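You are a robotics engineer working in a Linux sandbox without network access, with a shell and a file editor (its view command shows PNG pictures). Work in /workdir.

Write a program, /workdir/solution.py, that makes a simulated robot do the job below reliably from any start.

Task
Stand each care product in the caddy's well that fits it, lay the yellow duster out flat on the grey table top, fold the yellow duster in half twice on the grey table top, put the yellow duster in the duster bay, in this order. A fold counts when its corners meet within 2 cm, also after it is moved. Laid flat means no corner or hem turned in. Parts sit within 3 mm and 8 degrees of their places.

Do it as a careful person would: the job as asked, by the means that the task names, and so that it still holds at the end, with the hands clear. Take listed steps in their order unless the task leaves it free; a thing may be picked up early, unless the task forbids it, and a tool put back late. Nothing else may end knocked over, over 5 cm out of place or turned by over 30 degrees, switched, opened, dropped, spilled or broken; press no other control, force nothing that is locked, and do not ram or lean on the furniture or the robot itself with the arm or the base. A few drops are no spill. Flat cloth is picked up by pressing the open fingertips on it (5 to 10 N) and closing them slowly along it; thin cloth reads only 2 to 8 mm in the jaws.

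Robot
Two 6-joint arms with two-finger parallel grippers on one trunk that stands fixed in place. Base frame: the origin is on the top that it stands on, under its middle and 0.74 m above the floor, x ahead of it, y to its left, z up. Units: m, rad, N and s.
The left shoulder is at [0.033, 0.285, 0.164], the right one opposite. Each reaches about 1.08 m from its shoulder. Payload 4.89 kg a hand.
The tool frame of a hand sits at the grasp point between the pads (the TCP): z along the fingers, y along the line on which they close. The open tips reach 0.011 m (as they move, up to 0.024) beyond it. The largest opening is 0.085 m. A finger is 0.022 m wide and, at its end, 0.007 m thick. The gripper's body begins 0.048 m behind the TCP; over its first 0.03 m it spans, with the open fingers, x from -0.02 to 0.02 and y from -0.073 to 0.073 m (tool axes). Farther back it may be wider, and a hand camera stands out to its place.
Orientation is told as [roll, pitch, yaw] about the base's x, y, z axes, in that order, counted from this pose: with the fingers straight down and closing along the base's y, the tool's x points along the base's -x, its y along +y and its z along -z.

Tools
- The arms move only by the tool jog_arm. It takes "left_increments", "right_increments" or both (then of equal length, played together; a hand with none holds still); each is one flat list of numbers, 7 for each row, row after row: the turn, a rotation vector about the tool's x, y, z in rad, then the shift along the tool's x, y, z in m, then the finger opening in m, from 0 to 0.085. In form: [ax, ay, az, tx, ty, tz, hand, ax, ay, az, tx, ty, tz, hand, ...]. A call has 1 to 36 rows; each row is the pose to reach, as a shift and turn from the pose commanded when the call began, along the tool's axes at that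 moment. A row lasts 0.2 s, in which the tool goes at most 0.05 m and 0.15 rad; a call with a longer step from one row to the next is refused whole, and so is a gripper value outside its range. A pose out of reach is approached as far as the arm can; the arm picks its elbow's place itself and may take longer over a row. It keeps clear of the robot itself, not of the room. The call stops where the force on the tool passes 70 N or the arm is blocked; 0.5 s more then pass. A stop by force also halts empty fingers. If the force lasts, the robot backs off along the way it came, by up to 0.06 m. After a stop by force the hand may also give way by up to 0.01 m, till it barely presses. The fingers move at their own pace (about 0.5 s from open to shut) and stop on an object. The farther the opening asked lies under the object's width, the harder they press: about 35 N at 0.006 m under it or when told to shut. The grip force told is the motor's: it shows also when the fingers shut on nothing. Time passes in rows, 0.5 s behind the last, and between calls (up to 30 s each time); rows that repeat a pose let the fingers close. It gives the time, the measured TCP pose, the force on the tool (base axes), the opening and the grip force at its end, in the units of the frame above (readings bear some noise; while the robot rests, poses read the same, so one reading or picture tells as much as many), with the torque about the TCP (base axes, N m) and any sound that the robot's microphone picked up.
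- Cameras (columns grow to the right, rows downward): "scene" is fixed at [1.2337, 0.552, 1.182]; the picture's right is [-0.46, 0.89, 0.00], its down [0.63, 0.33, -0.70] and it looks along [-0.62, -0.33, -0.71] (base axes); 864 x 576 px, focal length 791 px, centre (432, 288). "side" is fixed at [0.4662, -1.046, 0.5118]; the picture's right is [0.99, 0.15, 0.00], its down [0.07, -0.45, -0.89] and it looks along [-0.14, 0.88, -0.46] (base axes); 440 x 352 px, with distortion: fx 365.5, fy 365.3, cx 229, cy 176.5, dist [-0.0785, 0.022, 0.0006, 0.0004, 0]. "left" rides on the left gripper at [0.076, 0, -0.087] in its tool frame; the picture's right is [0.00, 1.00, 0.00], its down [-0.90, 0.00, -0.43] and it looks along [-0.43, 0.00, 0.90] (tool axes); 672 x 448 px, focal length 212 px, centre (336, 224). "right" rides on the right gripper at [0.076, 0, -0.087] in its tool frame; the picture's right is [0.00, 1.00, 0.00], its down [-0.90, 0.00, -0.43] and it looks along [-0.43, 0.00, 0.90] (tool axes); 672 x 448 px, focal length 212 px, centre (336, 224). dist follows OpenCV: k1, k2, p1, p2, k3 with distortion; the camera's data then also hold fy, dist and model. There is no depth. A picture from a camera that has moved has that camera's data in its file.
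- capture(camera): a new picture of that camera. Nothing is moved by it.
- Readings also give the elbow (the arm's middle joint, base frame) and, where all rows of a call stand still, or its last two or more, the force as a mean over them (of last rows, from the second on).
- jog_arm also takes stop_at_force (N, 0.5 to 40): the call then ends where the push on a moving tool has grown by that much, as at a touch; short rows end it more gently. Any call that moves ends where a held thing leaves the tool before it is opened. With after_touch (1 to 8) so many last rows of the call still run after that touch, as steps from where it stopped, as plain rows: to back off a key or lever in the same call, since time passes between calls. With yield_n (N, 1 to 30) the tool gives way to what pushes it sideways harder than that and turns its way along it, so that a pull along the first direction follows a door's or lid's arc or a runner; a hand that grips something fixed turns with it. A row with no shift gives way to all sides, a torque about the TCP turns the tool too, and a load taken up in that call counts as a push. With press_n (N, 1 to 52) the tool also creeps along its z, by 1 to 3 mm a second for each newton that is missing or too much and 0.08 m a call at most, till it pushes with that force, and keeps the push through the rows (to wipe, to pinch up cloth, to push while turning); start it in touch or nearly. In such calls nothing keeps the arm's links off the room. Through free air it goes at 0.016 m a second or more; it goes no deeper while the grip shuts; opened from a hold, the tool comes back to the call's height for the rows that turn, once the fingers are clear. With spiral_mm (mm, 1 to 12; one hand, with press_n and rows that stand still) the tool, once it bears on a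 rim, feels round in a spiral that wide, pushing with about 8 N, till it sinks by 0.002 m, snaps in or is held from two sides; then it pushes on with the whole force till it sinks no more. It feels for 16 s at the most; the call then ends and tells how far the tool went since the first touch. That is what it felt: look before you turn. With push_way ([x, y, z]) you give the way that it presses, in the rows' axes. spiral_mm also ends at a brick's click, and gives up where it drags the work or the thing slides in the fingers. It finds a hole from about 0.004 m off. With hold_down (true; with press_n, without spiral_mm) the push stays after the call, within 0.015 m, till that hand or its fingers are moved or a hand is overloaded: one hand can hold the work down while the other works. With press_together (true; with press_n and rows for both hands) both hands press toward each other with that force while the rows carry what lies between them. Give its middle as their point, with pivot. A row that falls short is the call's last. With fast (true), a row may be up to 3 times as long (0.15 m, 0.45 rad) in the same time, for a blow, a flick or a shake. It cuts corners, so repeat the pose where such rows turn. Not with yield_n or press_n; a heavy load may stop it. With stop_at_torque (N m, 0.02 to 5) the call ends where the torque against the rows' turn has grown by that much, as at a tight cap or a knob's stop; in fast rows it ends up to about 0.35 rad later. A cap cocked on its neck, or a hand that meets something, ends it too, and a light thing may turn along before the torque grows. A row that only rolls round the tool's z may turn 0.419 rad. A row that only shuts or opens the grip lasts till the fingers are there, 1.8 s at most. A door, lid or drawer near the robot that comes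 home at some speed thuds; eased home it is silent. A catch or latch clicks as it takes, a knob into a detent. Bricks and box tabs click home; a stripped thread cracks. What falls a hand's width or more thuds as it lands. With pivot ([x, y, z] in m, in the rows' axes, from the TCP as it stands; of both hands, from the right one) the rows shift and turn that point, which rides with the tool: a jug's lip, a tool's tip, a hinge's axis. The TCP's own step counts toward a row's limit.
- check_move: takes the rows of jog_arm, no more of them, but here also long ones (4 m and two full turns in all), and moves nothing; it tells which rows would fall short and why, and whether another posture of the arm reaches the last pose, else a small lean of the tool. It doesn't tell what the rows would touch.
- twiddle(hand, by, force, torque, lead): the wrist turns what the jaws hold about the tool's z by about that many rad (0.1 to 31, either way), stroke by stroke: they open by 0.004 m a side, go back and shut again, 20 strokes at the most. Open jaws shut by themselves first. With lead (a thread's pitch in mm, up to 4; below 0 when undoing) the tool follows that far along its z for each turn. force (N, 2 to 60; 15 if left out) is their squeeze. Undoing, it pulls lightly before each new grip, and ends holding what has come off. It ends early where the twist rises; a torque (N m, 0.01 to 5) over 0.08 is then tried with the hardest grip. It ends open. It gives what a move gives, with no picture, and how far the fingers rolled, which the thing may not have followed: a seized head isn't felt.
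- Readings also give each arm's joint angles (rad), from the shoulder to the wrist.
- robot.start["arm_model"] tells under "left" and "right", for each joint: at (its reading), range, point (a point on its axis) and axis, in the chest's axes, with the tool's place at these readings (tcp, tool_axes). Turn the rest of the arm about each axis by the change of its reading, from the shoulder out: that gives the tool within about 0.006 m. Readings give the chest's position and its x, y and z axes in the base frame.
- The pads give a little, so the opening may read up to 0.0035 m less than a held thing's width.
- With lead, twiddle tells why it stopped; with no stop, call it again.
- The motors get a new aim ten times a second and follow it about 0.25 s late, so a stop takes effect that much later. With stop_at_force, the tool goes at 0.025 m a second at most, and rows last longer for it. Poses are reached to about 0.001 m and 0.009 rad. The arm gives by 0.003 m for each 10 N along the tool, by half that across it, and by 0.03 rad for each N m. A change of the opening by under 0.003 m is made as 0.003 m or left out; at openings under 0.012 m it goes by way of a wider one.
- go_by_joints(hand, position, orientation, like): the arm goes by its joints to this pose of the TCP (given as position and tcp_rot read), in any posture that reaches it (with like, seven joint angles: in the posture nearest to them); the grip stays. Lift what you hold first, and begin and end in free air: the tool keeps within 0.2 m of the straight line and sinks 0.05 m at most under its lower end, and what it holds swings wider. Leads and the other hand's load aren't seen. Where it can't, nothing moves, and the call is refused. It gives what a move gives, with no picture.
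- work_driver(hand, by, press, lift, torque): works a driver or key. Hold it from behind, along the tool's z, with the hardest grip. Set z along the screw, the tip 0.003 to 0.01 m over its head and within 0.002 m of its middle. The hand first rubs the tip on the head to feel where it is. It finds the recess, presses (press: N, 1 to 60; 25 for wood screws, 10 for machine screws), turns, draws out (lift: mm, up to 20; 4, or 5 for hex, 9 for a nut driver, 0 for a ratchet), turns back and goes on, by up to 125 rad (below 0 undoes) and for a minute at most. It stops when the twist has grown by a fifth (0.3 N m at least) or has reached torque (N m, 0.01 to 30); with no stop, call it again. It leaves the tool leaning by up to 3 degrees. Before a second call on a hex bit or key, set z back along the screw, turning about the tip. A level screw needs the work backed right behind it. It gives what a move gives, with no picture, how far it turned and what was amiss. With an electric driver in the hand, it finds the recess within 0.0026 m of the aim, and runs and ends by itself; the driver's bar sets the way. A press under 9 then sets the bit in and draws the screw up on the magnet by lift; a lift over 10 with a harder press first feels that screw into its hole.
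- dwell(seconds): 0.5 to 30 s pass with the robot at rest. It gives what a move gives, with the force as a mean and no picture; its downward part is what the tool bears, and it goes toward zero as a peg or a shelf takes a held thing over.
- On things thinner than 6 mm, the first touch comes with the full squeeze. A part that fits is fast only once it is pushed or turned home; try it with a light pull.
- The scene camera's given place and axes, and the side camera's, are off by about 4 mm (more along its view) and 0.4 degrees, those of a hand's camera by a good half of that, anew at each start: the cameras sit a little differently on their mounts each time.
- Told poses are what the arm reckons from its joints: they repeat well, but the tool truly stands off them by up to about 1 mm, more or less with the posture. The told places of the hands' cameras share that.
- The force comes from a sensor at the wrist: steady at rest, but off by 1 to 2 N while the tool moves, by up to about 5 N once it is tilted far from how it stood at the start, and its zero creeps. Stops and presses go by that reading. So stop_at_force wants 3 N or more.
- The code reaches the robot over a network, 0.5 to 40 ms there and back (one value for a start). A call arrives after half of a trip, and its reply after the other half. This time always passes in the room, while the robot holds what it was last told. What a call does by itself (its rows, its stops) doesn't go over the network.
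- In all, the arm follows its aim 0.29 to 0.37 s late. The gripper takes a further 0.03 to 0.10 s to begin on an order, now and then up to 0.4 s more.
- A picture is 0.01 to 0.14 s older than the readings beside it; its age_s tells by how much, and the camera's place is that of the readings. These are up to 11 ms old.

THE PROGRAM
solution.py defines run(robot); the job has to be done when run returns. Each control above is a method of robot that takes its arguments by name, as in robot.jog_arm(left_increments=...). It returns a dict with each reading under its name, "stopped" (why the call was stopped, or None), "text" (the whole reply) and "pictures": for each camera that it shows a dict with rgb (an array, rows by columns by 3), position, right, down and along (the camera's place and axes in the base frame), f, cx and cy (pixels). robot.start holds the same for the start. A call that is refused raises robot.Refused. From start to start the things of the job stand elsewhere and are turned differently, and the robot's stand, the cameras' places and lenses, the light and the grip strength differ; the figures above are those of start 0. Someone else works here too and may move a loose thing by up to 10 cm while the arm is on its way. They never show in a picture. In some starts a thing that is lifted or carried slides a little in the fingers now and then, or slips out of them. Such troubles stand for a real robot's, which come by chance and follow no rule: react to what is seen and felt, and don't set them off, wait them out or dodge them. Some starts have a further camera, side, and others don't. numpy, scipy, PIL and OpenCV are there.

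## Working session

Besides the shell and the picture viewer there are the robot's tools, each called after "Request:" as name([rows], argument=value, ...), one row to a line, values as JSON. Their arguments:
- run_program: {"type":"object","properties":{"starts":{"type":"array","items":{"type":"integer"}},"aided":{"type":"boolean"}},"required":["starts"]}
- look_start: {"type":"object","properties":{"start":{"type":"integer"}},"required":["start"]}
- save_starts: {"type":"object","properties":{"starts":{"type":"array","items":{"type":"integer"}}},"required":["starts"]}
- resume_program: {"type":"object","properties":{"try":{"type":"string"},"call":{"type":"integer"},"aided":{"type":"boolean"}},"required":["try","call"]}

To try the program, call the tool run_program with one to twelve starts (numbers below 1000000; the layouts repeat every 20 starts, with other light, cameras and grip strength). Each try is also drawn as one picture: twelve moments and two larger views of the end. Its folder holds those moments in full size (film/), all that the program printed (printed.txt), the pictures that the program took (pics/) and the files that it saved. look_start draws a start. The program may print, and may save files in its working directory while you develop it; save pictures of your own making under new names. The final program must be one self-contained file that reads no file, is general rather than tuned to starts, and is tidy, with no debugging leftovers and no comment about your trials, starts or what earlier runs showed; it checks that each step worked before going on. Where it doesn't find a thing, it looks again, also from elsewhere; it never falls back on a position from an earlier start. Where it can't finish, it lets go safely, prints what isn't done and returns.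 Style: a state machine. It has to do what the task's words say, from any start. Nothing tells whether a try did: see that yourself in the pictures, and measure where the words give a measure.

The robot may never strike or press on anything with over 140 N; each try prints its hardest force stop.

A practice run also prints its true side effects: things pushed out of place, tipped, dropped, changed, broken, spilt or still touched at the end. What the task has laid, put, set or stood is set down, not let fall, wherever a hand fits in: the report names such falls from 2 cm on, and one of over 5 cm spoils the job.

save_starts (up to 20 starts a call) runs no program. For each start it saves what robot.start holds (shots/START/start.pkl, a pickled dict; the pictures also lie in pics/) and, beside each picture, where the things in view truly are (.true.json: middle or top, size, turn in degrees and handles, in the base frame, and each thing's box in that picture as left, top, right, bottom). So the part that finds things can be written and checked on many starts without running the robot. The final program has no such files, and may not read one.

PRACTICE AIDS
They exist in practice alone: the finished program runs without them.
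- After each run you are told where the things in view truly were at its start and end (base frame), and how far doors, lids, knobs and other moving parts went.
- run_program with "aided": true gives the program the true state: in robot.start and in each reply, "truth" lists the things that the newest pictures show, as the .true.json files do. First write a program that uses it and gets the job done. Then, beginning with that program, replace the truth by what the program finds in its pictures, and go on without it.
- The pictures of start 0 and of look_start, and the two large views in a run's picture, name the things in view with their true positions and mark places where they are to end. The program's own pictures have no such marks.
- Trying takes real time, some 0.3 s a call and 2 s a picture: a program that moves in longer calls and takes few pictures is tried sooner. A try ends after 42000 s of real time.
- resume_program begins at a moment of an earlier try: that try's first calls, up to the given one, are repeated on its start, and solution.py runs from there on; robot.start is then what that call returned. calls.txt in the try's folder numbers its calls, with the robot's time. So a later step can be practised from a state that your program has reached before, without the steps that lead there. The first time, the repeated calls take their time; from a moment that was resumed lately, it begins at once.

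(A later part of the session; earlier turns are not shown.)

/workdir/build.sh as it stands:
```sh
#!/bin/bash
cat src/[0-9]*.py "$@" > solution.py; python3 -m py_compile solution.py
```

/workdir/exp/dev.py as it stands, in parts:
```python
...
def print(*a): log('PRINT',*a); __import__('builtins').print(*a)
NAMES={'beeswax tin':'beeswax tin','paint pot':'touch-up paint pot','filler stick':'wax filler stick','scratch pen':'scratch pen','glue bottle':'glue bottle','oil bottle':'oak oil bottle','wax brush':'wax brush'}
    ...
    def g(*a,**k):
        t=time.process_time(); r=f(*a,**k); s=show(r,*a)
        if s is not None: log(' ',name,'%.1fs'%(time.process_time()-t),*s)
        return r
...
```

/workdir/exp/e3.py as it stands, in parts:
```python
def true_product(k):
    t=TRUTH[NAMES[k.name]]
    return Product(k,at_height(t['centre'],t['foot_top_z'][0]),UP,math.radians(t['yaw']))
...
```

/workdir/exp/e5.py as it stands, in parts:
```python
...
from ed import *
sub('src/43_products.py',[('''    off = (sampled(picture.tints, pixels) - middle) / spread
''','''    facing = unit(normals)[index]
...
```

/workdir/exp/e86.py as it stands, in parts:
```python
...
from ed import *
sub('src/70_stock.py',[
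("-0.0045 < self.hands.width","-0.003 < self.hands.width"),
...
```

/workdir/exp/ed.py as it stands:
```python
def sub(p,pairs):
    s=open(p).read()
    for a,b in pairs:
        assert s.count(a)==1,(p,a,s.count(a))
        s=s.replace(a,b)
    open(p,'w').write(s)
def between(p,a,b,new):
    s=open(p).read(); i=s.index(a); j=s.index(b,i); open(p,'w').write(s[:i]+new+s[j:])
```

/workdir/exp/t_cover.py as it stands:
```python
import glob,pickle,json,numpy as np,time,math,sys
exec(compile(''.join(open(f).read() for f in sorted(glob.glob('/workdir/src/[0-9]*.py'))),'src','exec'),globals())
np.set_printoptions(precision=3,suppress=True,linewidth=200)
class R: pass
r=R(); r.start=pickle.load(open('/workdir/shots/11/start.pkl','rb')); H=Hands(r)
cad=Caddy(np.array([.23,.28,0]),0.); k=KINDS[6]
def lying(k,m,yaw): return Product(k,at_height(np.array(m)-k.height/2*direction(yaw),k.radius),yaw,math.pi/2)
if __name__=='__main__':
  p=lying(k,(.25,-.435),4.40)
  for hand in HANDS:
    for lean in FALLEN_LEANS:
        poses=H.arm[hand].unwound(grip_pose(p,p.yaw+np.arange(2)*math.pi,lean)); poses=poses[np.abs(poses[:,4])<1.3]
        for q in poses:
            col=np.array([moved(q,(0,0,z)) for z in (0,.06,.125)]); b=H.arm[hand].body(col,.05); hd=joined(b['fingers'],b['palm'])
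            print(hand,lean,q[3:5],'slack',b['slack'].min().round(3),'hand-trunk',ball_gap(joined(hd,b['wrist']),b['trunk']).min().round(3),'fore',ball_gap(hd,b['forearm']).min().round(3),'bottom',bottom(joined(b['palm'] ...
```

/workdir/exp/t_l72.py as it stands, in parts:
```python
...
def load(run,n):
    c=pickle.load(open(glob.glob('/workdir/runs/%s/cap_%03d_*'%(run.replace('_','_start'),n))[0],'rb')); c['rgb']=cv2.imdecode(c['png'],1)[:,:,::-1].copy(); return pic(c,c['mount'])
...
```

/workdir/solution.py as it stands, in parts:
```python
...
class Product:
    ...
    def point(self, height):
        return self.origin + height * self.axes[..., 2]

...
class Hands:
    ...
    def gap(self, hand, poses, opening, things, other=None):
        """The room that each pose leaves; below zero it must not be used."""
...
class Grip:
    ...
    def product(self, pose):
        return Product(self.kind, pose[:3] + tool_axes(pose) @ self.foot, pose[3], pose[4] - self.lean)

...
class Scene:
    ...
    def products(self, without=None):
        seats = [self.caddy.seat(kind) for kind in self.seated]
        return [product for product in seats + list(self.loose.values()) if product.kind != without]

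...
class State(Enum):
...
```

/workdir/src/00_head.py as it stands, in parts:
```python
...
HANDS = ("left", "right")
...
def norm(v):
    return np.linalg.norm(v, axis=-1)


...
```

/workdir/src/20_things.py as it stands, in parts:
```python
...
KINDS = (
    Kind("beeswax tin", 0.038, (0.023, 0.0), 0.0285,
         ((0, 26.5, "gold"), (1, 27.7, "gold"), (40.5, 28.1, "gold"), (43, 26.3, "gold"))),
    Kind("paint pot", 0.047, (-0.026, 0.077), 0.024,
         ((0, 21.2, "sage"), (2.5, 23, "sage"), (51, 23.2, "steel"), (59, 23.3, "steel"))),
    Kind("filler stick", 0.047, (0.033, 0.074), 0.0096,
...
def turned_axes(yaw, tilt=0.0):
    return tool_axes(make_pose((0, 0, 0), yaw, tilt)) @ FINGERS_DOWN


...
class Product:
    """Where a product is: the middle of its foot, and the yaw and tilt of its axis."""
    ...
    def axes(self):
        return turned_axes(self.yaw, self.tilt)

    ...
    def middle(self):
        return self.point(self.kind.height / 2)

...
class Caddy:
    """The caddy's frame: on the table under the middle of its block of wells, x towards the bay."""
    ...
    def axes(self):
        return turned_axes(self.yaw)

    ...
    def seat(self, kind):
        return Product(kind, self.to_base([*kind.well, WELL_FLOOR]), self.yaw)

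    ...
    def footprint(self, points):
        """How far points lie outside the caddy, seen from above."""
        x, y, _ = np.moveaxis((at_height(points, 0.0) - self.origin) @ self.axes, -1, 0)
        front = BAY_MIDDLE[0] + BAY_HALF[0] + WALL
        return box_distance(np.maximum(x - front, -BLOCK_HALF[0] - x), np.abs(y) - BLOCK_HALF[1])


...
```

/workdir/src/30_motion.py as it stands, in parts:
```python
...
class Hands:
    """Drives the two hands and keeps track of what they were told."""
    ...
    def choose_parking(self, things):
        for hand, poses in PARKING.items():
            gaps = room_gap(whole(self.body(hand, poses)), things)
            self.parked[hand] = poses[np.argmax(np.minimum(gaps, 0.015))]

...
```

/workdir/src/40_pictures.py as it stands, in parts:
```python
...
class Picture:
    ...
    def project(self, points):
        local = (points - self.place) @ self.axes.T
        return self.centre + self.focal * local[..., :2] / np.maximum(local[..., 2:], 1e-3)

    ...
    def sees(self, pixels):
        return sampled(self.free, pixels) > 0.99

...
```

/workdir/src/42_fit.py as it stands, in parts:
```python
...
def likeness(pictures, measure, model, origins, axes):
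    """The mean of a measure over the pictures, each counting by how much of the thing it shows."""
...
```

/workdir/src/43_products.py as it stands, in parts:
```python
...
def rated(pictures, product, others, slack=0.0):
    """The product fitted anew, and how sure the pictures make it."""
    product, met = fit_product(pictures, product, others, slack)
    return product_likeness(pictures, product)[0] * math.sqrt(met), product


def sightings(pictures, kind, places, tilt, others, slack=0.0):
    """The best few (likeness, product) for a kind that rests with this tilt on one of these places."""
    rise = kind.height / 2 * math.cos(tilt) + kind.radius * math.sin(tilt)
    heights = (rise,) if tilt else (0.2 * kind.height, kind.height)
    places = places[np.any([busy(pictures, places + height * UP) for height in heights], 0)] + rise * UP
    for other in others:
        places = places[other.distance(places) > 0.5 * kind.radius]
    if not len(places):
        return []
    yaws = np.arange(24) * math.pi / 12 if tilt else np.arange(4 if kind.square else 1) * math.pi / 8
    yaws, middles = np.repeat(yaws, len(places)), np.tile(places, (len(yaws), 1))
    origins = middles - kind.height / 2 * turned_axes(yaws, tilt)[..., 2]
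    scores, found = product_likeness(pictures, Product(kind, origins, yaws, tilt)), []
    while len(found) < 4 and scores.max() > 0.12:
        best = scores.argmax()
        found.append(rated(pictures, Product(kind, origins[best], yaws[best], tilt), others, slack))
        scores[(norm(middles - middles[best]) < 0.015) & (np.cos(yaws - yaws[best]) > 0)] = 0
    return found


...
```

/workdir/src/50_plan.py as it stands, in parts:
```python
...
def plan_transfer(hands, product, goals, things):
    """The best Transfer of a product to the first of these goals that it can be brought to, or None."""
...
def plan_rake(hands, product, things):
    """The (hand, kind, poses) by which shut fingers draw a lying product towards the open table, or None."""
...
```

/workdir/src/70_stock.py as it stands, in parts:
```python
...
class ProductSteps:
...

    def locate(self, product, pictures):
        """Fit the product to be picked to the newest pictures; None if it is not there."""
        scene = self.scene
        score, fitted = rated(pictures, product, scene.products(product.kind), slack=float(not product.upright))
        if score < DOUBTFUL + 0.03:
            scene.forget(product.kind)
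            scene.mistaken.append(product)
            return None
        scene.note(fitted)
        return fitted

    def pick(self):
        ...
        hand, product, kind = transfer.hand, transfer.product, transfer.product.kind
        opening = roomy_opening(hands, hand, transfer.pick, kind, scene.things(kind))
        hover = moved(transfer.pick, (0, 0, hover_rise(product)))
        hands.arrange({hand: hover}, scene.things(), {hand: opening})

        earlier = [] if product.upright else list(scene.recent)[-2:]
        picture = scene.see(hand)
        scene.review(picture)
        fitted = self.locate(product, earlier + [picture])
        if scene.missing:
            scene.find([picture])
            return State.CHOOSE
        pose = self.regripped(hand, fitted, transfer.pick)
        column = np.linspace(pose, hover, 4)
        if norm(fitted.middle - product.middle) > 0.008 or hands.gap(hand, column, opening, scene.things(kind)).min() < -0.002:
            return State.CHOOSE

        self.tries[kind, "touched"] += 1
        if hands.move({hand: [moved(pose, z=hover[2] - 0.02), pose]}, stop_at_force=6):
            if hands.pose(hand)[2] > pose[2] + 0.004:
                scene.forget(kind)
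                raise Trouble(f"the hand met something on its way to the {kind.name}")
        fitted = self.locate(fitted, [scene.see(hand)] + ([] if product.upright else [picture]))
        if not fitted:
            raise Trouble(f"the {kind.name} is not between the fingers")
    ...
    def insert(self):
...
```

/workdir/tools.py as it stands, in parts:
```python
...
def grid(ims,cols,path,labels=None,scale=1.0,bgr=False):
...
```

View /workdir/v/g.png

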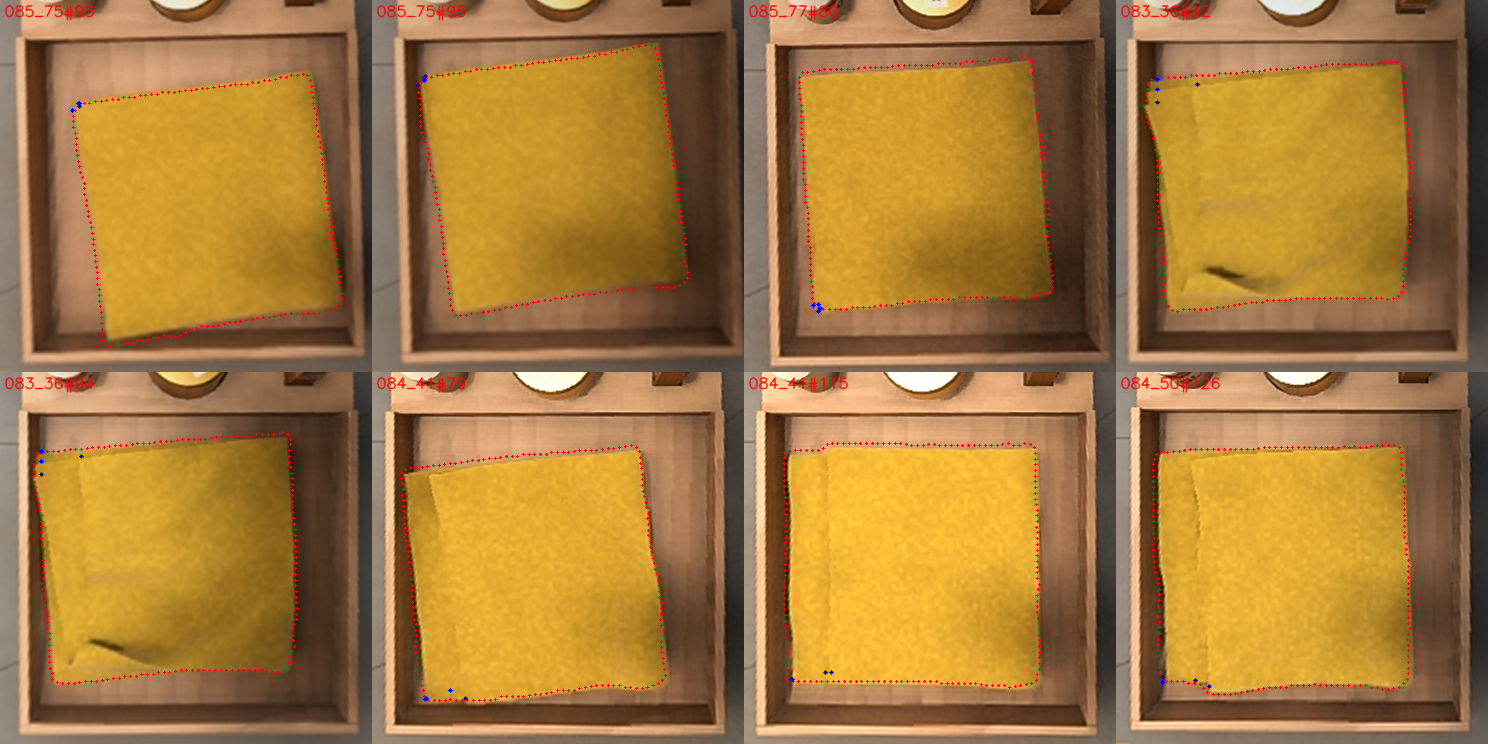

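```bash
cd /workdir && cat > exp/t_rake.py <<'EOF'
import sys; sys.path.insert(0,'/workdir/exp')
from t_cover import *
r.start=pickle.load(open('/workdir/shots/8/start.pkl','rb')); H=Hands(r); cad=Caddy(np.array([.28,.33,0]),0.)
things=[cad]+[cad.seat(q) for q in KINDS[:3]]; H.choose_parking(things)
k=KINDS[int(sys.argv[1])]
t=time.time(); p=lying(k,(.25,-.435),4.40); R_=plan_rake(H,p,things); print(R_[0],R_[2][[0,-1]],time.time()-t)
ys=np.arange(-.56,.21,.08)
spot=[Product(k,np.array([.36,-.12,0.]))]
print('     ',' '.join('%4.2f'%y for y in ys))
for x in np.arange(.06,.32,.06):
    row=[]
    for y in ys:
        s=''
        for yaw in np.arange(4)*math.pi/2+.3:
            p=lying(k,(x,y),yaw)
            if min(norm(p.middle[:2]-H.arm[h].foot[:2]) for h in HANDS)<.11 or cad.footprint(p.middle)<.02: s+='o'; continue
            s+='.' if plan_transfer(H,p,spot,things) else 'r' if plan_rake(H,p,things) else 'X'
        row.append(s)
    print('%.2f '%x,'  '.join(row),flush=True)
EOF
(python3 exp/t_rake.py 6 > v/rake.txt 2>&1 &) ; python3 exp/t_ly2.py; cat v/rake.txt
```

```text
016_start10 040 glue bottle 1.4s [(0.52, 2), (0.23, 16), (0.14, 284), (0.13, 557)]
016_start10 043 glue bottle 1.9s [(0.55, 1), (0.18, 165), (0.14, 446), (0.07, 135)]
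016_start10 044 glue bottle 2.9s [(0.61, 1), (0.18, 266), (0.18, 254), (0.11, 19)]
016_start10 047 glue bottle 3.6s [(0.58, 2), (0.18, 233), (0.17, 464), (0.16, 269)]
016_start13 037 oil bottle 2.7s [(0.5, 1), (0.26, 19), (0.26, 36), (0.23, 16)]
016_start13 040 oil bottle 2.1s [(0.49, 0), (0.32, 18), (0.23, 37), (0.22, 51)]
016_start16 037 oil bottle 2.3s [(0.49, 1), (0.29, 11), (0.26, 21), (0.24, 38)]
016_start16 042 oil bottle 1.9s [(0.46, 1), (0.24, 24), (0.18, 35), (0.17, 48)]
062_start18 050 wax brush 3.7s [(0.5, 1), (0.28, 47), (0.19, 31), (0.19, 16)]
083_start36 027 oil bottle 3.7s [(0.46, 2), (0.25, 20), (0.21, 39), (0.18, 55)]
083_start36 032 oil bottle 5.6s [(0.56, 1), (0.31, 16), (0.29, 28), (0.27, 17)]
084_start55 041 glue bottle 5.8s [(0.56, 2), (0.3, 11), (0.21, 265), (0.16, 153)]
084_start55 048 glue bottle 3.8s [(0.51, 1), (0.19, 315), (0.19, 146), (0.15, 505)]
084_start55 049 glue bottle 2.1s [(0.48, 2), (0.22, 354), (0.2, 441), (0.2, 449)]
085_start62 032 glue bottle 1.9s [(0.53, 1), (0.19, 332), (0.15, 428), (0.14, 334)]
085_start62 039 glue bottle 2.4s [(0.55, 2), (0.18, 284), (0.17, 248), (0.14, 307)]
085_start62 046 glue bottle 5.7s [(0.6, 3), (0.18, 299), (0.14, 290), (0.12, 348)]
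085_start62 062 wax brush 3.5s [(0.5, 2), (0.29, 45), (0.18, 55), (0.1, 485)]
085_start62 065 wax brush 2.2s [(0.53, 2), (0.26, 45), (0.12, 333), (0.11, 436)]
085_start62 070 wax brush 4.1s [(0.53, 1), (0.32, 48), (0.23, 19), (0.19, 417)]
085_start71 019 paint pot 2.4s [(0.36, 8), (0.31, 9), (0.26, 9), (0.07, 489)]
085_start71 020 paint pot 3.2s [(0.42, 0), (0.31, 8), (0.1, 443), (0.07, 453)]
085_start71 025 paint pot 2.9s [(0.4, 1), (0.17, 418), (0.16, 394), (0.15, 407)]
085_start71 026 paint pot 1.9s [(0.35, 1), (0.21, 13), (0.17, 271), (0.17, 297)]
085_start71 029 wax brush 3.5s [(0.52, 2), (0.28, 47), (0.12, 65), (0.11, 307)]
085_start71 055 glue bottle 1.8s [(0.55, 2), (0.35, 4), (0.17, 312), (0.15, 151)]
085_start72 019 paint pot 2.2s [(0.37, 1), (0.28, 9), (0.15, 367), (0.12, 155)]
085_start72 020 paint pot 3.3s [(0.34, 10), (0.29, 9), (0.24, 314), (0.21, 8)]
right [[ 0.212 -0.436  0.032 -3.114 -0.3    0.   ]
 [ 0.362 -0.432  0.032 -3.114 -0.3    0.   ]] 0.3969461917877197
      -0.56 -0.48 -0.40 -0.32 -0.24 -0.16 -0.08 0.00 0.08 0.16
0.06  XXX.  oooo  oooo  oooo  ..XX  .r.r  .XXX  .XXX  .XXX  .r..
0.12  .XX.  oooo  oooo  X.XX  ..rr  ..rr  ....  ..r.  .rr.  .r..
0.18  .rr.  .XX.  .XXX  ..Xr  ..rr  ..rr  ....  ....  ....  .r..
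0.24  .rr.  .rr.  .rrr  ..rr  ..rr  ..r.  ....  ....  ....  .r..
```

```bash
cd /workdir && cat exp/t_l72.py; grep -n "paint pot" runs/085_start71/log.txt | cut -c1-260 | head -40; cat src/42_fit.py
```

```text
import sys; sys.path.insert(0,'/workdir')
from vt import *
def load(run,n):
    c=pickle.load(open(glob.glob('/workdir/runs/%s/cap_%03d_*'%(run.replace('_','_start'),n))[0],'rb')); c['rgb']=cv2.imdecode(c['png'],1)[:,:,::-1].copy(); return pic(c,c['mount'])
if __name__=='__main__':
  k=KINDS[1]
  for ns in ([19],[20],[21],[19,20],[20,21]):
    P=[load('085_72',n) for n in ns]; m=np.array(P[0].c['truth'][NAMES[k.name]]['centre'])
    others=[true_product(P[0].c,q) for q in KINDS[2:]]
    best=None
    for yaw in np.arange(24)*math.pi/12:
        p=Product(k,m-k.height/2*turned_axes(yaw,math.pi/2)[:,2],yaw,math.pi/2)
        q,met=fit_product(P,p,others)
        o,a=q.origin[None],q.axes[None]
        col=likeness(P,colour_likeness,k.skin,o,a)[0]; ed=likeness(P,edge_likeness,k.wire,o,a)[0]
        s=np.sqrt(max(ed,0)*col*met)
        if best is None or s>best[0]: best=(s,col,ed,met,q)
    print(ns,np.round(best[:4],2),best[4].yaw)
    q=best[4]; pts,nor,col=k.skin; W=q.origin+pts@q.axes.T; vis=((P[0].place-W)*(nor@q.axes.T)).sum(1)>0.3*norm(nor)*norm(P[0].place-W)
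    if len(ns)==1: print(np.column_stack([col[vis],sampled(P[0].tints,P[0].project(W[vis]))]).round(2).tolist())
26:[34.2 c19]   note 0.0s paint pot@[0.2878, -0.2629, 0.0] y0.00 t0.00 true [[0.288, -0.262, 0.03], [0.0, 0.059], 0]
64:[62.4 c34]   plan_transfer 0.6s paint pot [1.9061, left, 0.45, [0.2928, -0.2629, 0.0575, 0.0, 0.45, 0.0], [0.2082, 0.3535, 0.0634, -0.5217, 0.45, 0.0]]
68:[66.7 c36]   review 0.1s missing [paint pot]
69:[66.7 c36]   locate 0.0s paint pot@[0.2878, -0.2629, 0.0] y0.00 t0.00 -> None
70:[66.7 c36]   note 0.0s paint pot@[0.2056, -0.2509, -0.0003] y-0.00 t0.00 true [[0.205, -0.249, 0.03], [0.0, 0.059], 0]
73:[66.7 c36]   plan_transfer 0.9s paint pot None
74:[66.7 c36]   plan_transfer 0.1s paint pot [0.4785, right, 0.0, [0.2056, -0.2509, 0.0583, -0.5236, 0.0, 0.0], [0.4, -0.1, 0.0586, 0.0, 0.0, 0.0]]
78:[72.8 c38]   note 0.0s paint pot@[0.2063, -0.2494, -0.0002] y-0.00 t0.00 true [[0.205, -0.249, 0.03], [0.0, 0.059], 0]
79:[72.8 c38]   locate 0.0s paint pot@[0.2056, -0.2509, -0.0003] y-0.00 t0.00 -> paint pot@[0.2063, -0.2494, -0.0002] y-0.00 t0.00
82:[75.7 c40]   note 0.0s paint pot@[0.2067, -0.2489, 0.0002] y-0.00 t0.00 true [[0.205, -0.249, 0.03], [0.0, 0.059], 0]
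83:[75.7 c40]   locate 0.1s paint pot@[0.2063, -0.2494, -0.0002] y-0.00 t0.00 -> paint pot@[0.2067, -0.2489, 0.0002] y-0.00 t0.00
95:[83.1 c46]   review 0.1s missing [paint pot]
96:[83.1 c46]   find 0.3s [] missing [paint pot]
97:[83.1 c46]   find 1.7s [1.5708] missing [paint pot]
100:[87.1 c48]   review 0.1s missing [paint pot]
101:[87.1 c48]   find 0.6s [] missing [paint pot]
102:[87.1 c48]   find 2.8s [1.5708] missing [paint pot]
105:[94.1 c50]   review 0.1s missing [paint pot]
106:[94.1 c50]   find 0.6s [] missing [paint pot]
107:[94.1 c50]   find 3.2s [1.5708] missing [paint pot]
108:[94.1 c50]   find 4.8s [1.5708, 0.012] missing [paint pot]
109:[94.1 c50]   find 5.2s [1.15, 0] missing [paint pot]
110:[94.1 c50]   find 5.0s [0.75, 0] missing [paint pot]
111:[94.1 c50]   find 5.4s [0.35, 0] missing [paint pot]
112:[94.1 c50]   find 4.1s [1.5708, 0.028] missing [paint pot]
115:[125.1 c52]   review 0.1s missing [paint pot]
116:[125.1 c52]   find 0.6s [] missing [paint pot]
117:[125.1 c52]   note 0.0s paint pot@[0.4528, -0.0247, 0.0232] y4.08 t1.57 true [[0.44, -0.042, 0.023], [-0.01, 0.057], 89]
120:[125.1 c52]   plan_transfer 0.4s paint pot [3.2824, right, 0.95, [0.4211, -0.0681, 0.0327, 0.939, -0.6208, 0.0], [0.4094, -0.1, 0.0537, -0.0, 0.95, 0.0]]
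124:[132.2 c54]   note 0.0s paint pot@[0.4535, -0.0235, 0.0256] y4.08 t1.66 true [[0.44, -0.042, 0.023], [-0.01, 0.057], 89]
125:[132.2 c54]   locate 0.1s paint pot@[0.4528, -0.0247, 0.0232] y4.08 t1.57 -> paint pot@[0.4535, -0.0235, 0.0256] y4.08 t1.66
128:[136.4 c56]   note 0.0s paint pot@[0.4538, -0.0225, 0.0249] y4.07 t1.66 true [[0.44, -0.042, 0.023], [-0.01, 0.057], 89]
129:[136.4 c56]   locate 0.1s paint pot@[0.4535, -0.0235, 0.0256] y4.08 t1.66 -> paint pot@[0.4538, -0.0225, 0.0249] y4.07 t1.66
140:[143.2 c61]   review 0.1s missing [paint pot]
141:[143.2 c61]   find 0.3s [] missing [paint pot]
142:[143.2 c61]   find 1.5s [1.5708] missing [paint pot]
145:[147.1 c63]   review 0.1s missing [paint pot]
146:[147.1 c63]   find 0.6s [] missing [paint pot]
147:[147.1 c63]   find 2.8s [1.5708] missing [paint pot]
150:[153.8 c65]   review 0.1s missing [paint pot, wax brush]
# ---------------------------------------------------------------- seeing rigid things

MOUNT_SPREAD = (0.004,) * 3 + (0.003,) * 3
POSTURE_SPREAD = (0.002,) * 3 + (0.0008,) * 3
HELD_SPREAD = (0.001, 0.001, 0.0015, 0.012)


def unhidden(picture, points, things):
    """Which of these points none of the things hides from the camera."""
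    clear = picture.shows(points)
    probes = points[:, None] + np.arange(0.003, 0.13, 0.004)[:, None] * unit(picture.place - points)[:, None]
    for thing, margin in things:
        clear &= thing.distance(probes).min(-1) > margin
    return clear


def nearest_edges(picture, thing, others, reach):
    """Wire points that show, with the normal there, the nearest edge's pixel and its weight."""
    wire = thing.wire
    index = np.flatnonzero(wire.shown((picture.place - thing.origin) @ thing.axes))
    points = thing.origin + wire.points[index] @ thing.axes.T
    clear = unhidden(picture, points, [(thing, -0.0006)] + [(other, 0.0015) for other in others])
    index, points = index[clear], points[clear]
    pixels = picture.project(points)
    tangents = picture.project(points + wire.tangents[index] @ thing.axes.T) - pixels
    normals = unit(across(tangents))
    offsets = np.arange(-reach - 0.5, reach + 0.51, 0.5)
    x, y = (sampled(slope, pixels[:, None] + offsets[:, None] * normals[:, None]) for slope in picture.slopes)
    a, b = normals.T[:, :, None, None]
    strength = norm(a * x + b * y) - 0.7 * norm(a * y - b * x)
    before, middle, after = strength[:, :-2], strength[:, 1:-1], strength[:, 2:]
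    peaks = np.where((middle >= before) & (middle > after), np.clip(middle - 0.015, 0, None), 0)
    clarity = peaks / (peaks + 0.06)
    pick = np.arange(len(index)), (clarity * np.exp(-0.5 * (offsets[1:-1] / reach) ** 2)).argmax(1)
    bend = np.minimum((before + after - 2 * middle)[pick], -1e-6)
    found = offsets[1:-1][pick[1]] + 0.25 * np.clip((before - after)[pick] / bend, -1, 1)
    length = np.minimum(norm(tangents) / 3, 1.0)
    return wire.points[index], normals, pixels + found[:, None] * normals, length, clarity[pick]


def fit(pictures, make, spreads, others=(), reaches=(5, 3, 2, 1.5)):
    """Fit make(change) to the edges in the pictures; gives the change and the share of edges met."""
    spreads = np.asarray(spreads, float)
    change, met = np.zeros(len(spreads)), 0.0

    def misses(x):
        thing = make(x * spreads)
        return np.concatenate([dot(picture.project(thing.origin + points @ thing.axes.T) - pixels, normals)
                               for picture, (points, normals, pixels, _, _) in zip(pictures, edges)])

    for reach in reaches:
        thing = make(change * spreads)
        edges = [nearest_edges(picture, thing, others, reach) for picture in pictures]
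        length, clarity = (np.concatenate([found[k] for found in edges]) for k in (3, 4))
        for _ in range(4):
            miss = misses(change)
            slopes = np.column_stack([(misses(change + 0.01 * step) - miss) / 0.01 for step in np.eye(len(change))])
            weighted = slopes.T * 2.0 * length * clarity / (1 + (3 * miss / reach) ** 2)
            change -= np.linalg.solve(weighted @ slopes + np.eye(len(change)), weighted @ miss + change)
        met = length @ (np.minimum(2.5 * clarity, 1) / (1 + (misses(change) / 0.8) ** 4)) / (length.sum() + 2.0)
    return change * spreads, met


def edge_likeness(picture, wire, origins, axes):
    """For many placings of a wire: the edge length met in the picture, that in view, and all of it."""
    placing, index = np.nonzero(wire.shown(np.einsum("ni,nij->nj", picture.place - origins, axes)))
    points, tangents = (np.einsum("nij,nj->ni", axes[placing], part[index]) for part in (wire.points, wire.tangents))
    points += origins[placing]
    pixels = picture.project(points)
    x, y = (picture.project(points + tangents) - pixels).T
    length = np.clip(np.hypot(x, y), 1e-6, 50)
    grain, seen = sampled(picture.grain, pixels), picture.sees(pixels)
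    agreement = (grain[:, 0] * (x * x - y * y) + grain[:, 1] * 2 * x * y) / length
    return np.array([np.bincount(placing, values, len(origins)) for values in (agreement * seen, length * seen, length)])


def likeness(pictures, measure, model, origins, axes):
    """The mean of a measure over the pictures, each counting by how much of the thing it shows."""
    scores = []
    for first in range(0, len(origins), 4000):
        part = slice(first, first + 4000)
        met, seen, full = np.stack([measure(picture, model, origins[part], axes[part]) for picture in pictures], 1)
        full = np.maximum(full, 1e-12)
        scores.append((met / full).sum(0) / ((seen / full).sum(0) + 0.3))
    return np.concatenate(scores)


def spread_out(xs, ys):
    return at_height(np.stack(np.meshgrid(xs, ys), -1).reshape(-1, 2), 0.0)


def fit_caddy(pictures, caddy, others=(), reaches=(5, 3, 2, 1.5)):
    def make(change):
        return Caddy(caddy.origin + (*change[:2], 0), caddy.yaw + change[2])

    change, met = fit(pictures, make, (0.01, 0.01, 0.05), others, reaches)
    return make(change), met


def find_caddy(pictures, others=()):
    """Search the table for the caddy; gives it and the share of its edges that were met."""
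    places = spread_out(np.arange(0.10, 0.44, 0.005), np.arange(0.08, 0.58, 0.005))
    wire = Caddy.wire
    sparse = Wire(wire.points[::4], wire.tangents[::4], wire.faces[:, ::4], wire.sharp[::4])
    for yaws in ((0.0,), np.arange(-0.5, 0.51, 0.04)):
        origins, turns = np.tile(places, (len(yaws), 1)), np.repeat(yaws, len(places))
        best = likeness(pictures, edge_likeness, sparse, origins, turned_axes(turns)).argmax()
        caddy, met = fit_caddy(pictures, Caddy(origins[best], turns[best]), others)
        if met > 0.5:
            break
    return caddy, met


def calibrate(pictures, caddy):
    """Find how a camera sits on its mount from pictures of the caddy, taken with different turns.

    Each picture may be a little off by itself, as the arm is in each posture.
    """
    def make(change):
        for picture, own in zip(pictures, change[9:].reshape(-1, 6)):
            picture.remount(change[3:9] + own)
        return Caddy(caddy.origin + (*change[:2], 0), caddy.yaw + change[2])

    spreads = (0.01, 0.01, 0.05) + MOUNT_SPREAD + POSTURE_SPREAD * len(pictures)
    change, met = fit(pictures, make, spreads, reaches=(8, 6, 4, 3, 2, 1.5))
    return make(change), change[3:9], met
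```

```bash
cd /workdir && cat > exp/t_flip.py <<'EOF'
import sys; sys.path.insert(0,'/workdir'); sys.path.insert(0,'/workdir/exp')
from t_l72 import *
k=KINDS[1]; ims=[];lab=[]
for run,ns in (('085_71',range(19,34)),('085_72',range(19,24))):
  for n in ns:
    p=load(run,n); t=p.c['truth'][NAMES[k.name]]; m=np.array(t['centre']); u=p.project(m)
    if t['tilt']<20 or t['centre'][2]>.03 or not p.sees(u[None])[0]: continue
    others=[true_product(p.c,q) for q in KINDS[2:] if p.c['truth'][NAMES[q.name]]['tilt']<10]
    R=[]
    for yaw in np.arange(24)*math.pi/12:
      for sh in (0,-.008,.008):
        ax=turned_axes(yaw,math.pi/2)[:,2]
        s,q=rated([p],Product(k,m+sh*ax-k.height/2*ax,yaw,math.pi/2),others)
        o,a=q.origin[None],q.axes[None]
        R.append((s,q.yaw%(2*math.pi),norm(q.middle-m)*1e3,likeness([p],colour_likeness,k.skin,o,a)[0],likeness([p],edge_likeness,k.wire,o,a)[0],q))
    R.sort(key=lambda r:-r[0]); b=R[0]; f=next(r for r in R if math.cos(r[1]-b[1])<0)
    print(run,n,p.c['tag'],'dist %.2f'%norm(m-p.place),'best',np.round(b[:5],2),'flipped',np.round(f[:5],2),flush=True)
    x,y=u.astype(int); im=np.pad(p.c['rgb'],((70,70),(70,70),(0,0)))[y:y+140,x:x+140]; ims.append(cv2.resize(im,None,fx=2,fy=2,interpolation=cv2.INTER_CUBIC)); lab.append('%s#%d'%(run,n))
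tools.grid(ims,5,'v/g.png',lab)
EOF
python3 exp/t_flip.py
```

```text
085_71 19 search dist 0.32 best [0.43 0.93 0.66 0.67 0.35] flipped [0.32 4.08 8.85 0.61 0.3 ]
085_71 20 search dist 0.32 best [0.44 0.93 0.45 0.62 0.37] flipped [0.33 4.07 0.5  0.57 0.3 ]
085_71 21 search dist 0.31 best [0.49 0.92 0.3  0.63 0.46] flipped [0.41 4.08 7.83 0.65 0.39]
085_71 22 search dist 0.33 best [0.44 0.93 0.62 0.62 0.4 ] flipped [0.27 4.09 8.82 0.57 0.31]
085_71 23 pick dist 0.19 best [0.51 0.94 1.19 0.66 0.48] flipped [0.33 4.09 2.47 0.55 0.39]
085_71 24 pick dist 0.15 best [0.42 4.04 5.16 0.41 0.64] flipped [0.18 1.3  7.42 0.58 0.22]
085_71 25 search dist 0.34 best [0.4  3.47 1.08 0.61 0.35] flipped [0.31 0.35 0.15 0.49 0.32]
085_71 26 search dist 0.31 best [0.35 3.46 1.3  0.53 0.38] flipped [0.31 0.32 0.07 0.45 0.36]
085_71 27 search dist 0.32 best [0.4  3.47 1.26 0.59 0.4 ] flipped [0.33 0.31 0.81 0.52 0.37]
085_71 28 search dist 0.36 best [0.44 3.47 1.92 0.65 0.42] flipped [0.36 0.33 0.72 0.5  0.42]
085_71 29 search dist 0.54 best [0.49 3.46 4.22 0.67 0.45] flipped [0.38 0.31 4.47 0.53 0.41]
085_71 30 pick dist 0.18 best [0.45 3.46 2.96 0.54 0.5 ] flipped [0.34 0.32 1.86 0.47 0.42]
085_71 31 pick dist 0.14 best [0.47 3.46 2.27 0.6  0.54] flipped [ 0.13  1.6  12.01  0.31  0.16]
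085_72 19 search dist 0.32 best [0.37 1.38 1.49 0.52 0.38] flipped [0.3  4.52 2.31 0.51 0.31]
085_72 20 search dist 0.33 best [0.4  1.4  1.8  0.55 0.39] flipped [0.29 4.51 8.46 0.56 0.33]
085_72 21 search dist 0.33 best [0.43 1.38 1.51 0.56 0.43] flipped [0.34 4.53 7.6  0.51 0.39]
085_72 22 search dist 0.31 best [0.37 1.36 1.67 0.54 0.39] flipped [0.32 4.51 1.94 0.51 0.34]
085_72 23 search dist 0.44 best [0.45 1.37 3.19 0.54 0.47] flipped [0.33 4.52 7.85 0.47 0.42]
```

View /workdir/v/g.png

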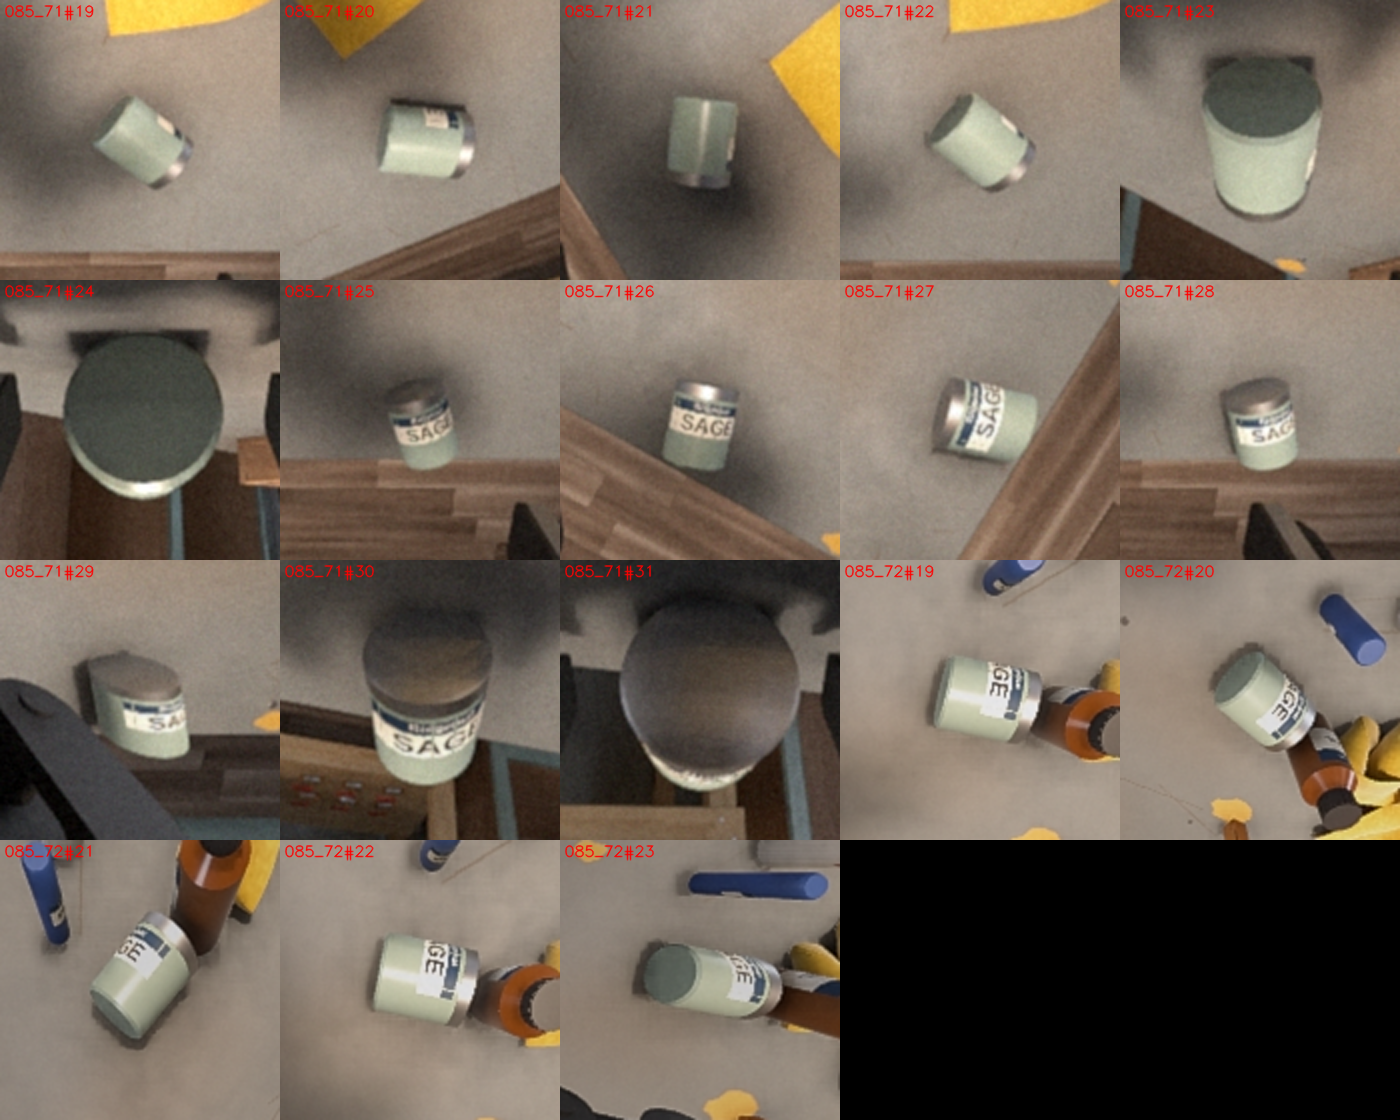

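```bash
cd /workdir && cat > exp/e88.py <<'EOF'
import sys; sys.path.insert(0,'/workdir/exp')
from ed import *
sub('src/43_products.py',[
("def sightings(",'''def rated_fallen(pictures, product, others, slack):
    """The same for a fallen product, which may lie a little further along its axis, or end for end."""
    reverse = Product(product.kind, product.point(product.kind.height), product.yaw + math.pi, math.pi - product.tilt)
    lies = [replace(lie, origin=lie.point(shift)) for lie in (product, reverse) for shift in (0.0, -0.008, 0.008)]
    return max((rated(pictures, lie, others, slack) for lie in lies), key=lambda pair: pair[0])


def sightings('''),
("""        best = scores.argmax()
        found.append(rated(pictures,""","""        best, rate = scores.argmax(), rated_fallen if tilt > 1 else rated
        found.append(rate(pictures,"""),
])
sub('src/70_stock.py',[
("def locate(self, product, pictures):","def locate(self, product, pictures, rate=rated):"),
("score, fitted = rated(pictures, product, scene.products(product.kind), slack=float(not product.upright))","score, fitted = rate(pictures, product, scene.products(product.kind), float(not product.upright))"),
("fitted = self.locate(product, earlier + [picture])","fitted = self.locate(product, earlier + [picture], rated_fallen if product.tilt > 1 else rated)"),
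("""        if norm(fitted.middle - product.middle) > 0.008 or hands.gap(hand, column, opening, scene.things(kind)).min() < -0.002:
            return State.CHOOSE
""","""        elsewhere = norm(fitted.middle - product.middle) > 0.008 or fitted.axes[:, 2] @ product.axes[:, 2] < 0
        if elsewhere or hands.gap(hand, column, opening, scene.things(kind)).min() < -0.002:
            return State.CHOOSE
"""),
])
EOF
python3 exp/e88.py && ./build.sh && python3 exp/t_ly2.py; python3 lint.py solution.py
```

```text
016_start10 040 glue bottle 1.9s [(0.52, 2), (0.28, 8), (0.14, 284), (0.13, 563)]
016_start10 043 glue bottle 2.2s [(0.55, 1), (0.18, 165), (0.16, 441), (0.07, 135)]
016_start10 044 glue bottle 2.1s [(0.61, 1), (0.19, 273), (0.19, 260), (0.11, 18)]
016_start10 047 glue bottle 2.7s [(0.58, 2), (0.18, 233), (0.17, 464), (0.17, 275)]
016_start13 037 oil bottle 2.5s [(0.5, 1), (0.28, 29), (0.27, 29), (0.23, 16)]
016_start13 040 oil bottle 2.5s [(0.49, 0), (0.32, 18), (0.27, 29), (0.22, 37)]
016_start16 037 oil bottle 2.7s [(0.49, 1), (0.49, 1), (0.28, 26), (0.27, 28)]
016_start16 042 oil bottle 2.3s [(0.46, 1), (0.24, 24), (0.18, 35), (0.17, 48)]
062_start18 050 wax brush 2.4s [(0.5, 1), (0.5, 1), (0.28, 47), (0.19, 31)]
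083_start36 027 oil bottle 2.6s [(0.46, 2), (0.26, 27), (0.26, 27), (0.18, 55)]
083_start36 032 oil bottle 2.5s [(0.56, 1), (0.56, 1), (0.31, 16), (0.3, 28)]
084_start55 041 glue bottle 2.6s [(0.56, 2), (0.56, 2), (0.21, 265), (0.16, 153)]
084_start55 048 glue bottle 2.7s [(0.51, 1), (0.19, 315), (0.19, 146), (0.15, 505)]
084_start55 049 glue bottle 2.6s [(0.48, 2), (0.22, 354), (0.2, 441), (0.2, 446)]
085_start62 032 glue bottle 1.5s [(0.53, 1), (0.19, 332), (0.17, 343), (0.16, 427)]
085_start62 039 glue bottle 2.6s [(0.55, 2), (0.2, 256), (0.18, 281), (0.14, 307)]
085_start62 046 glue bottle 2.7s [(0.6, 3), (0.18, 299), (0.15, 294), (0.12, 348)]
085_start62 062 wax brush 2.4s [(0.5, 2), (0.29, 45), (0.29, 45), (0.11, 480)]
085_start62 065 wax brush 2.4s [(0.53, 2), (0.26, 45), (0.12, 333), (0.11, 427)]
085_start62 070 wax brush 2.7s [(0.53, 1), (0.53, 1), (0.33, 48), (0.19, 417)]
085_start71 019 paint pot 2.3s [(0.43, 1), (0.42, 1), (0.42, 1), (0.11, 492)]
085_start71 020 paint pot 2.1s [(0.44, 0), (0.42, 0), (0.14, 435), (0.09, 450)]
085_start71 025 paint pot 2.1s [(0.4, 1), (0.17, 418), (0.17, 386), (0.16, 417)]
085_start71 026 paint pot 2.2s [(0.35, 1), (0.23, 13), (0.19, 267), (0.17, 299)]
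085_start71 029 wax brush 2.6s [(0.52, 2), (0.28, 47), (0.28, 47), (0.11, 300)]
085_start71 055 glue bottle 1.5s [(0.55, 2), (0.55, 2), (0.17, 312), (0.16, 154)]
085_start72 019 paint pot 2.1s [(0.37, 1), (0.37, 1), (0.15, 372), (0.13, 161)]
085_start72 020 paint pot 1.8s [(0.34, 10), (0.34, 10), (0.24, 314), (0.21, 8)]
unused local out in wire
unused local up in wire
unused local y in caddy_wire
unused local radii in room_gap
unused local leg in rows_through
unused local count in arrange
unused local thing in misses
unused local k in genexpr
unused local part in likeness
unused local steps in __init__
unused local contour in distance
unused local reach in tip
unused local offset in with_way
unused local start in slides
unused local turned_at in slides
unused local hands in insert
unused local hand in insert
unused local attempt in insert
unused local doubled in hang
unused local flaws in spread
unused local shares in smooth
unused local height in push
unused local shares in release_hem
unused local common in release_hem
unused local way in release_hem
unused local shifts in release_end
unused local passed in recover
unused globals []
unused methods []
long lines [837, 1270, 1328, 1427, 1516, 1643, 1645, 1796, 1820, 2138, 2469]
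```

```bash
cd /workdir && sed -i 's/for shift in (0.0, -0.008, 0.008)\]/for shift in np.arange(-2, 3) * 0.005]/' src/43_products.py && ./build.sh && python3 exp/t_ly2.py | grep pot; awk 'length>120{print FILENAME":"FNR": "$0}' src/*.py
```

```text
085_start71 019 paint pot 2.5s [(0.42, 1), (0.42, 1), (0.42, 1), (0.13, 486)]
085_start71 020 paint pot 2.2s [(0.44, 0), (0.44, 0), (0.15, 456), (0.14, 447)]
085_start71 025 paint pot 2.3s [(0.4, 1), (0.17, 386), (0.17, 418), (0.17, 418)]
085_start71 026 paint pot 2.6s [(0.35, 1), (0.23, 13), (0.19, 267), (0.18, 298)]
085_start72 019 paint pot 2.6s [(0.37, 1), (0.37, 1), (0.15, 371), (0.14, 161)]
085_start72 020 paint pot 2.5s [(0.4, 2), (0.4, 2), (0.24, 314), (0.21, 8)]
src/42_fit.py:74:     return np.array([np.bincount(placing, values, len(origins)) for values in (agreement * seen, length * seen, length)])
src/50_plan.py:62:         return strung([(self.foot + 0.5 * radius * axis, self.foot + (self.kind.height - 0.5 * radius) * axis, 8, radius)])
src/50_plan.py:120:         poses = make_pose(at_height(line[max(near - 1, 0)::2], 0.005), heading + flipped * math.pi, (-1) ** flipped * pitch)
src/55_pinch.py:78:         stations = np.array([[*self.place - self.at_hem * self.inward * opening / 2, 0.003, 0, 0] for opening in openings])
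src/55_pinch.py:167:     heights = np.minimum.reduce([0.02 + 0.5 * gone, floor + LANDED + 0.8 * (gone[-1] - gone), np.full(len(gone), height)])
src/55_pinch.py:294:         way = np.column_stack([start + np.outer(shares, end - start), END_LANDED[folds] + ARCH * np.sin(math.pi * shares),
src/55_pinch.py:296:         for bow, apart, both in itertools.product((0.0, 0.15, 0.3, LAST_BOW), (0.1, 0.22, 0.34), np.arange(-2, 3) * 0.12):
src/60_scene.py:138:         points = spot + at_height(radius * np.array([0.5, 1.0])[:, None, None] * direction(np.arange(12) * math.pi / 6), 0.0)
src/70_stock.py:4: TABLE_VIEWS = np.array([[0.52, -0.28, 0.26, 0.0, 0.1, 0], [0.36, -0.28, 0.26, 0.0, 0.45, 0], [0.42, -0.10, 0.26, 0.3, 0.3, 0]])
src/80_duster.py:9:     return min(corner.lengths.min(), 0.06) + 0.2 * min(corner.lengths.max(), 0.12) - 0.15 * abs(corner.angle - math.pi / 2)
src/80_duster.py:340:         clear = seen & (np.abs(outside) > 0.008 + 0.006 * (self.folds or 0)) & (points[:, 0] < self.scene.table[1, 0] - 0.005)
```

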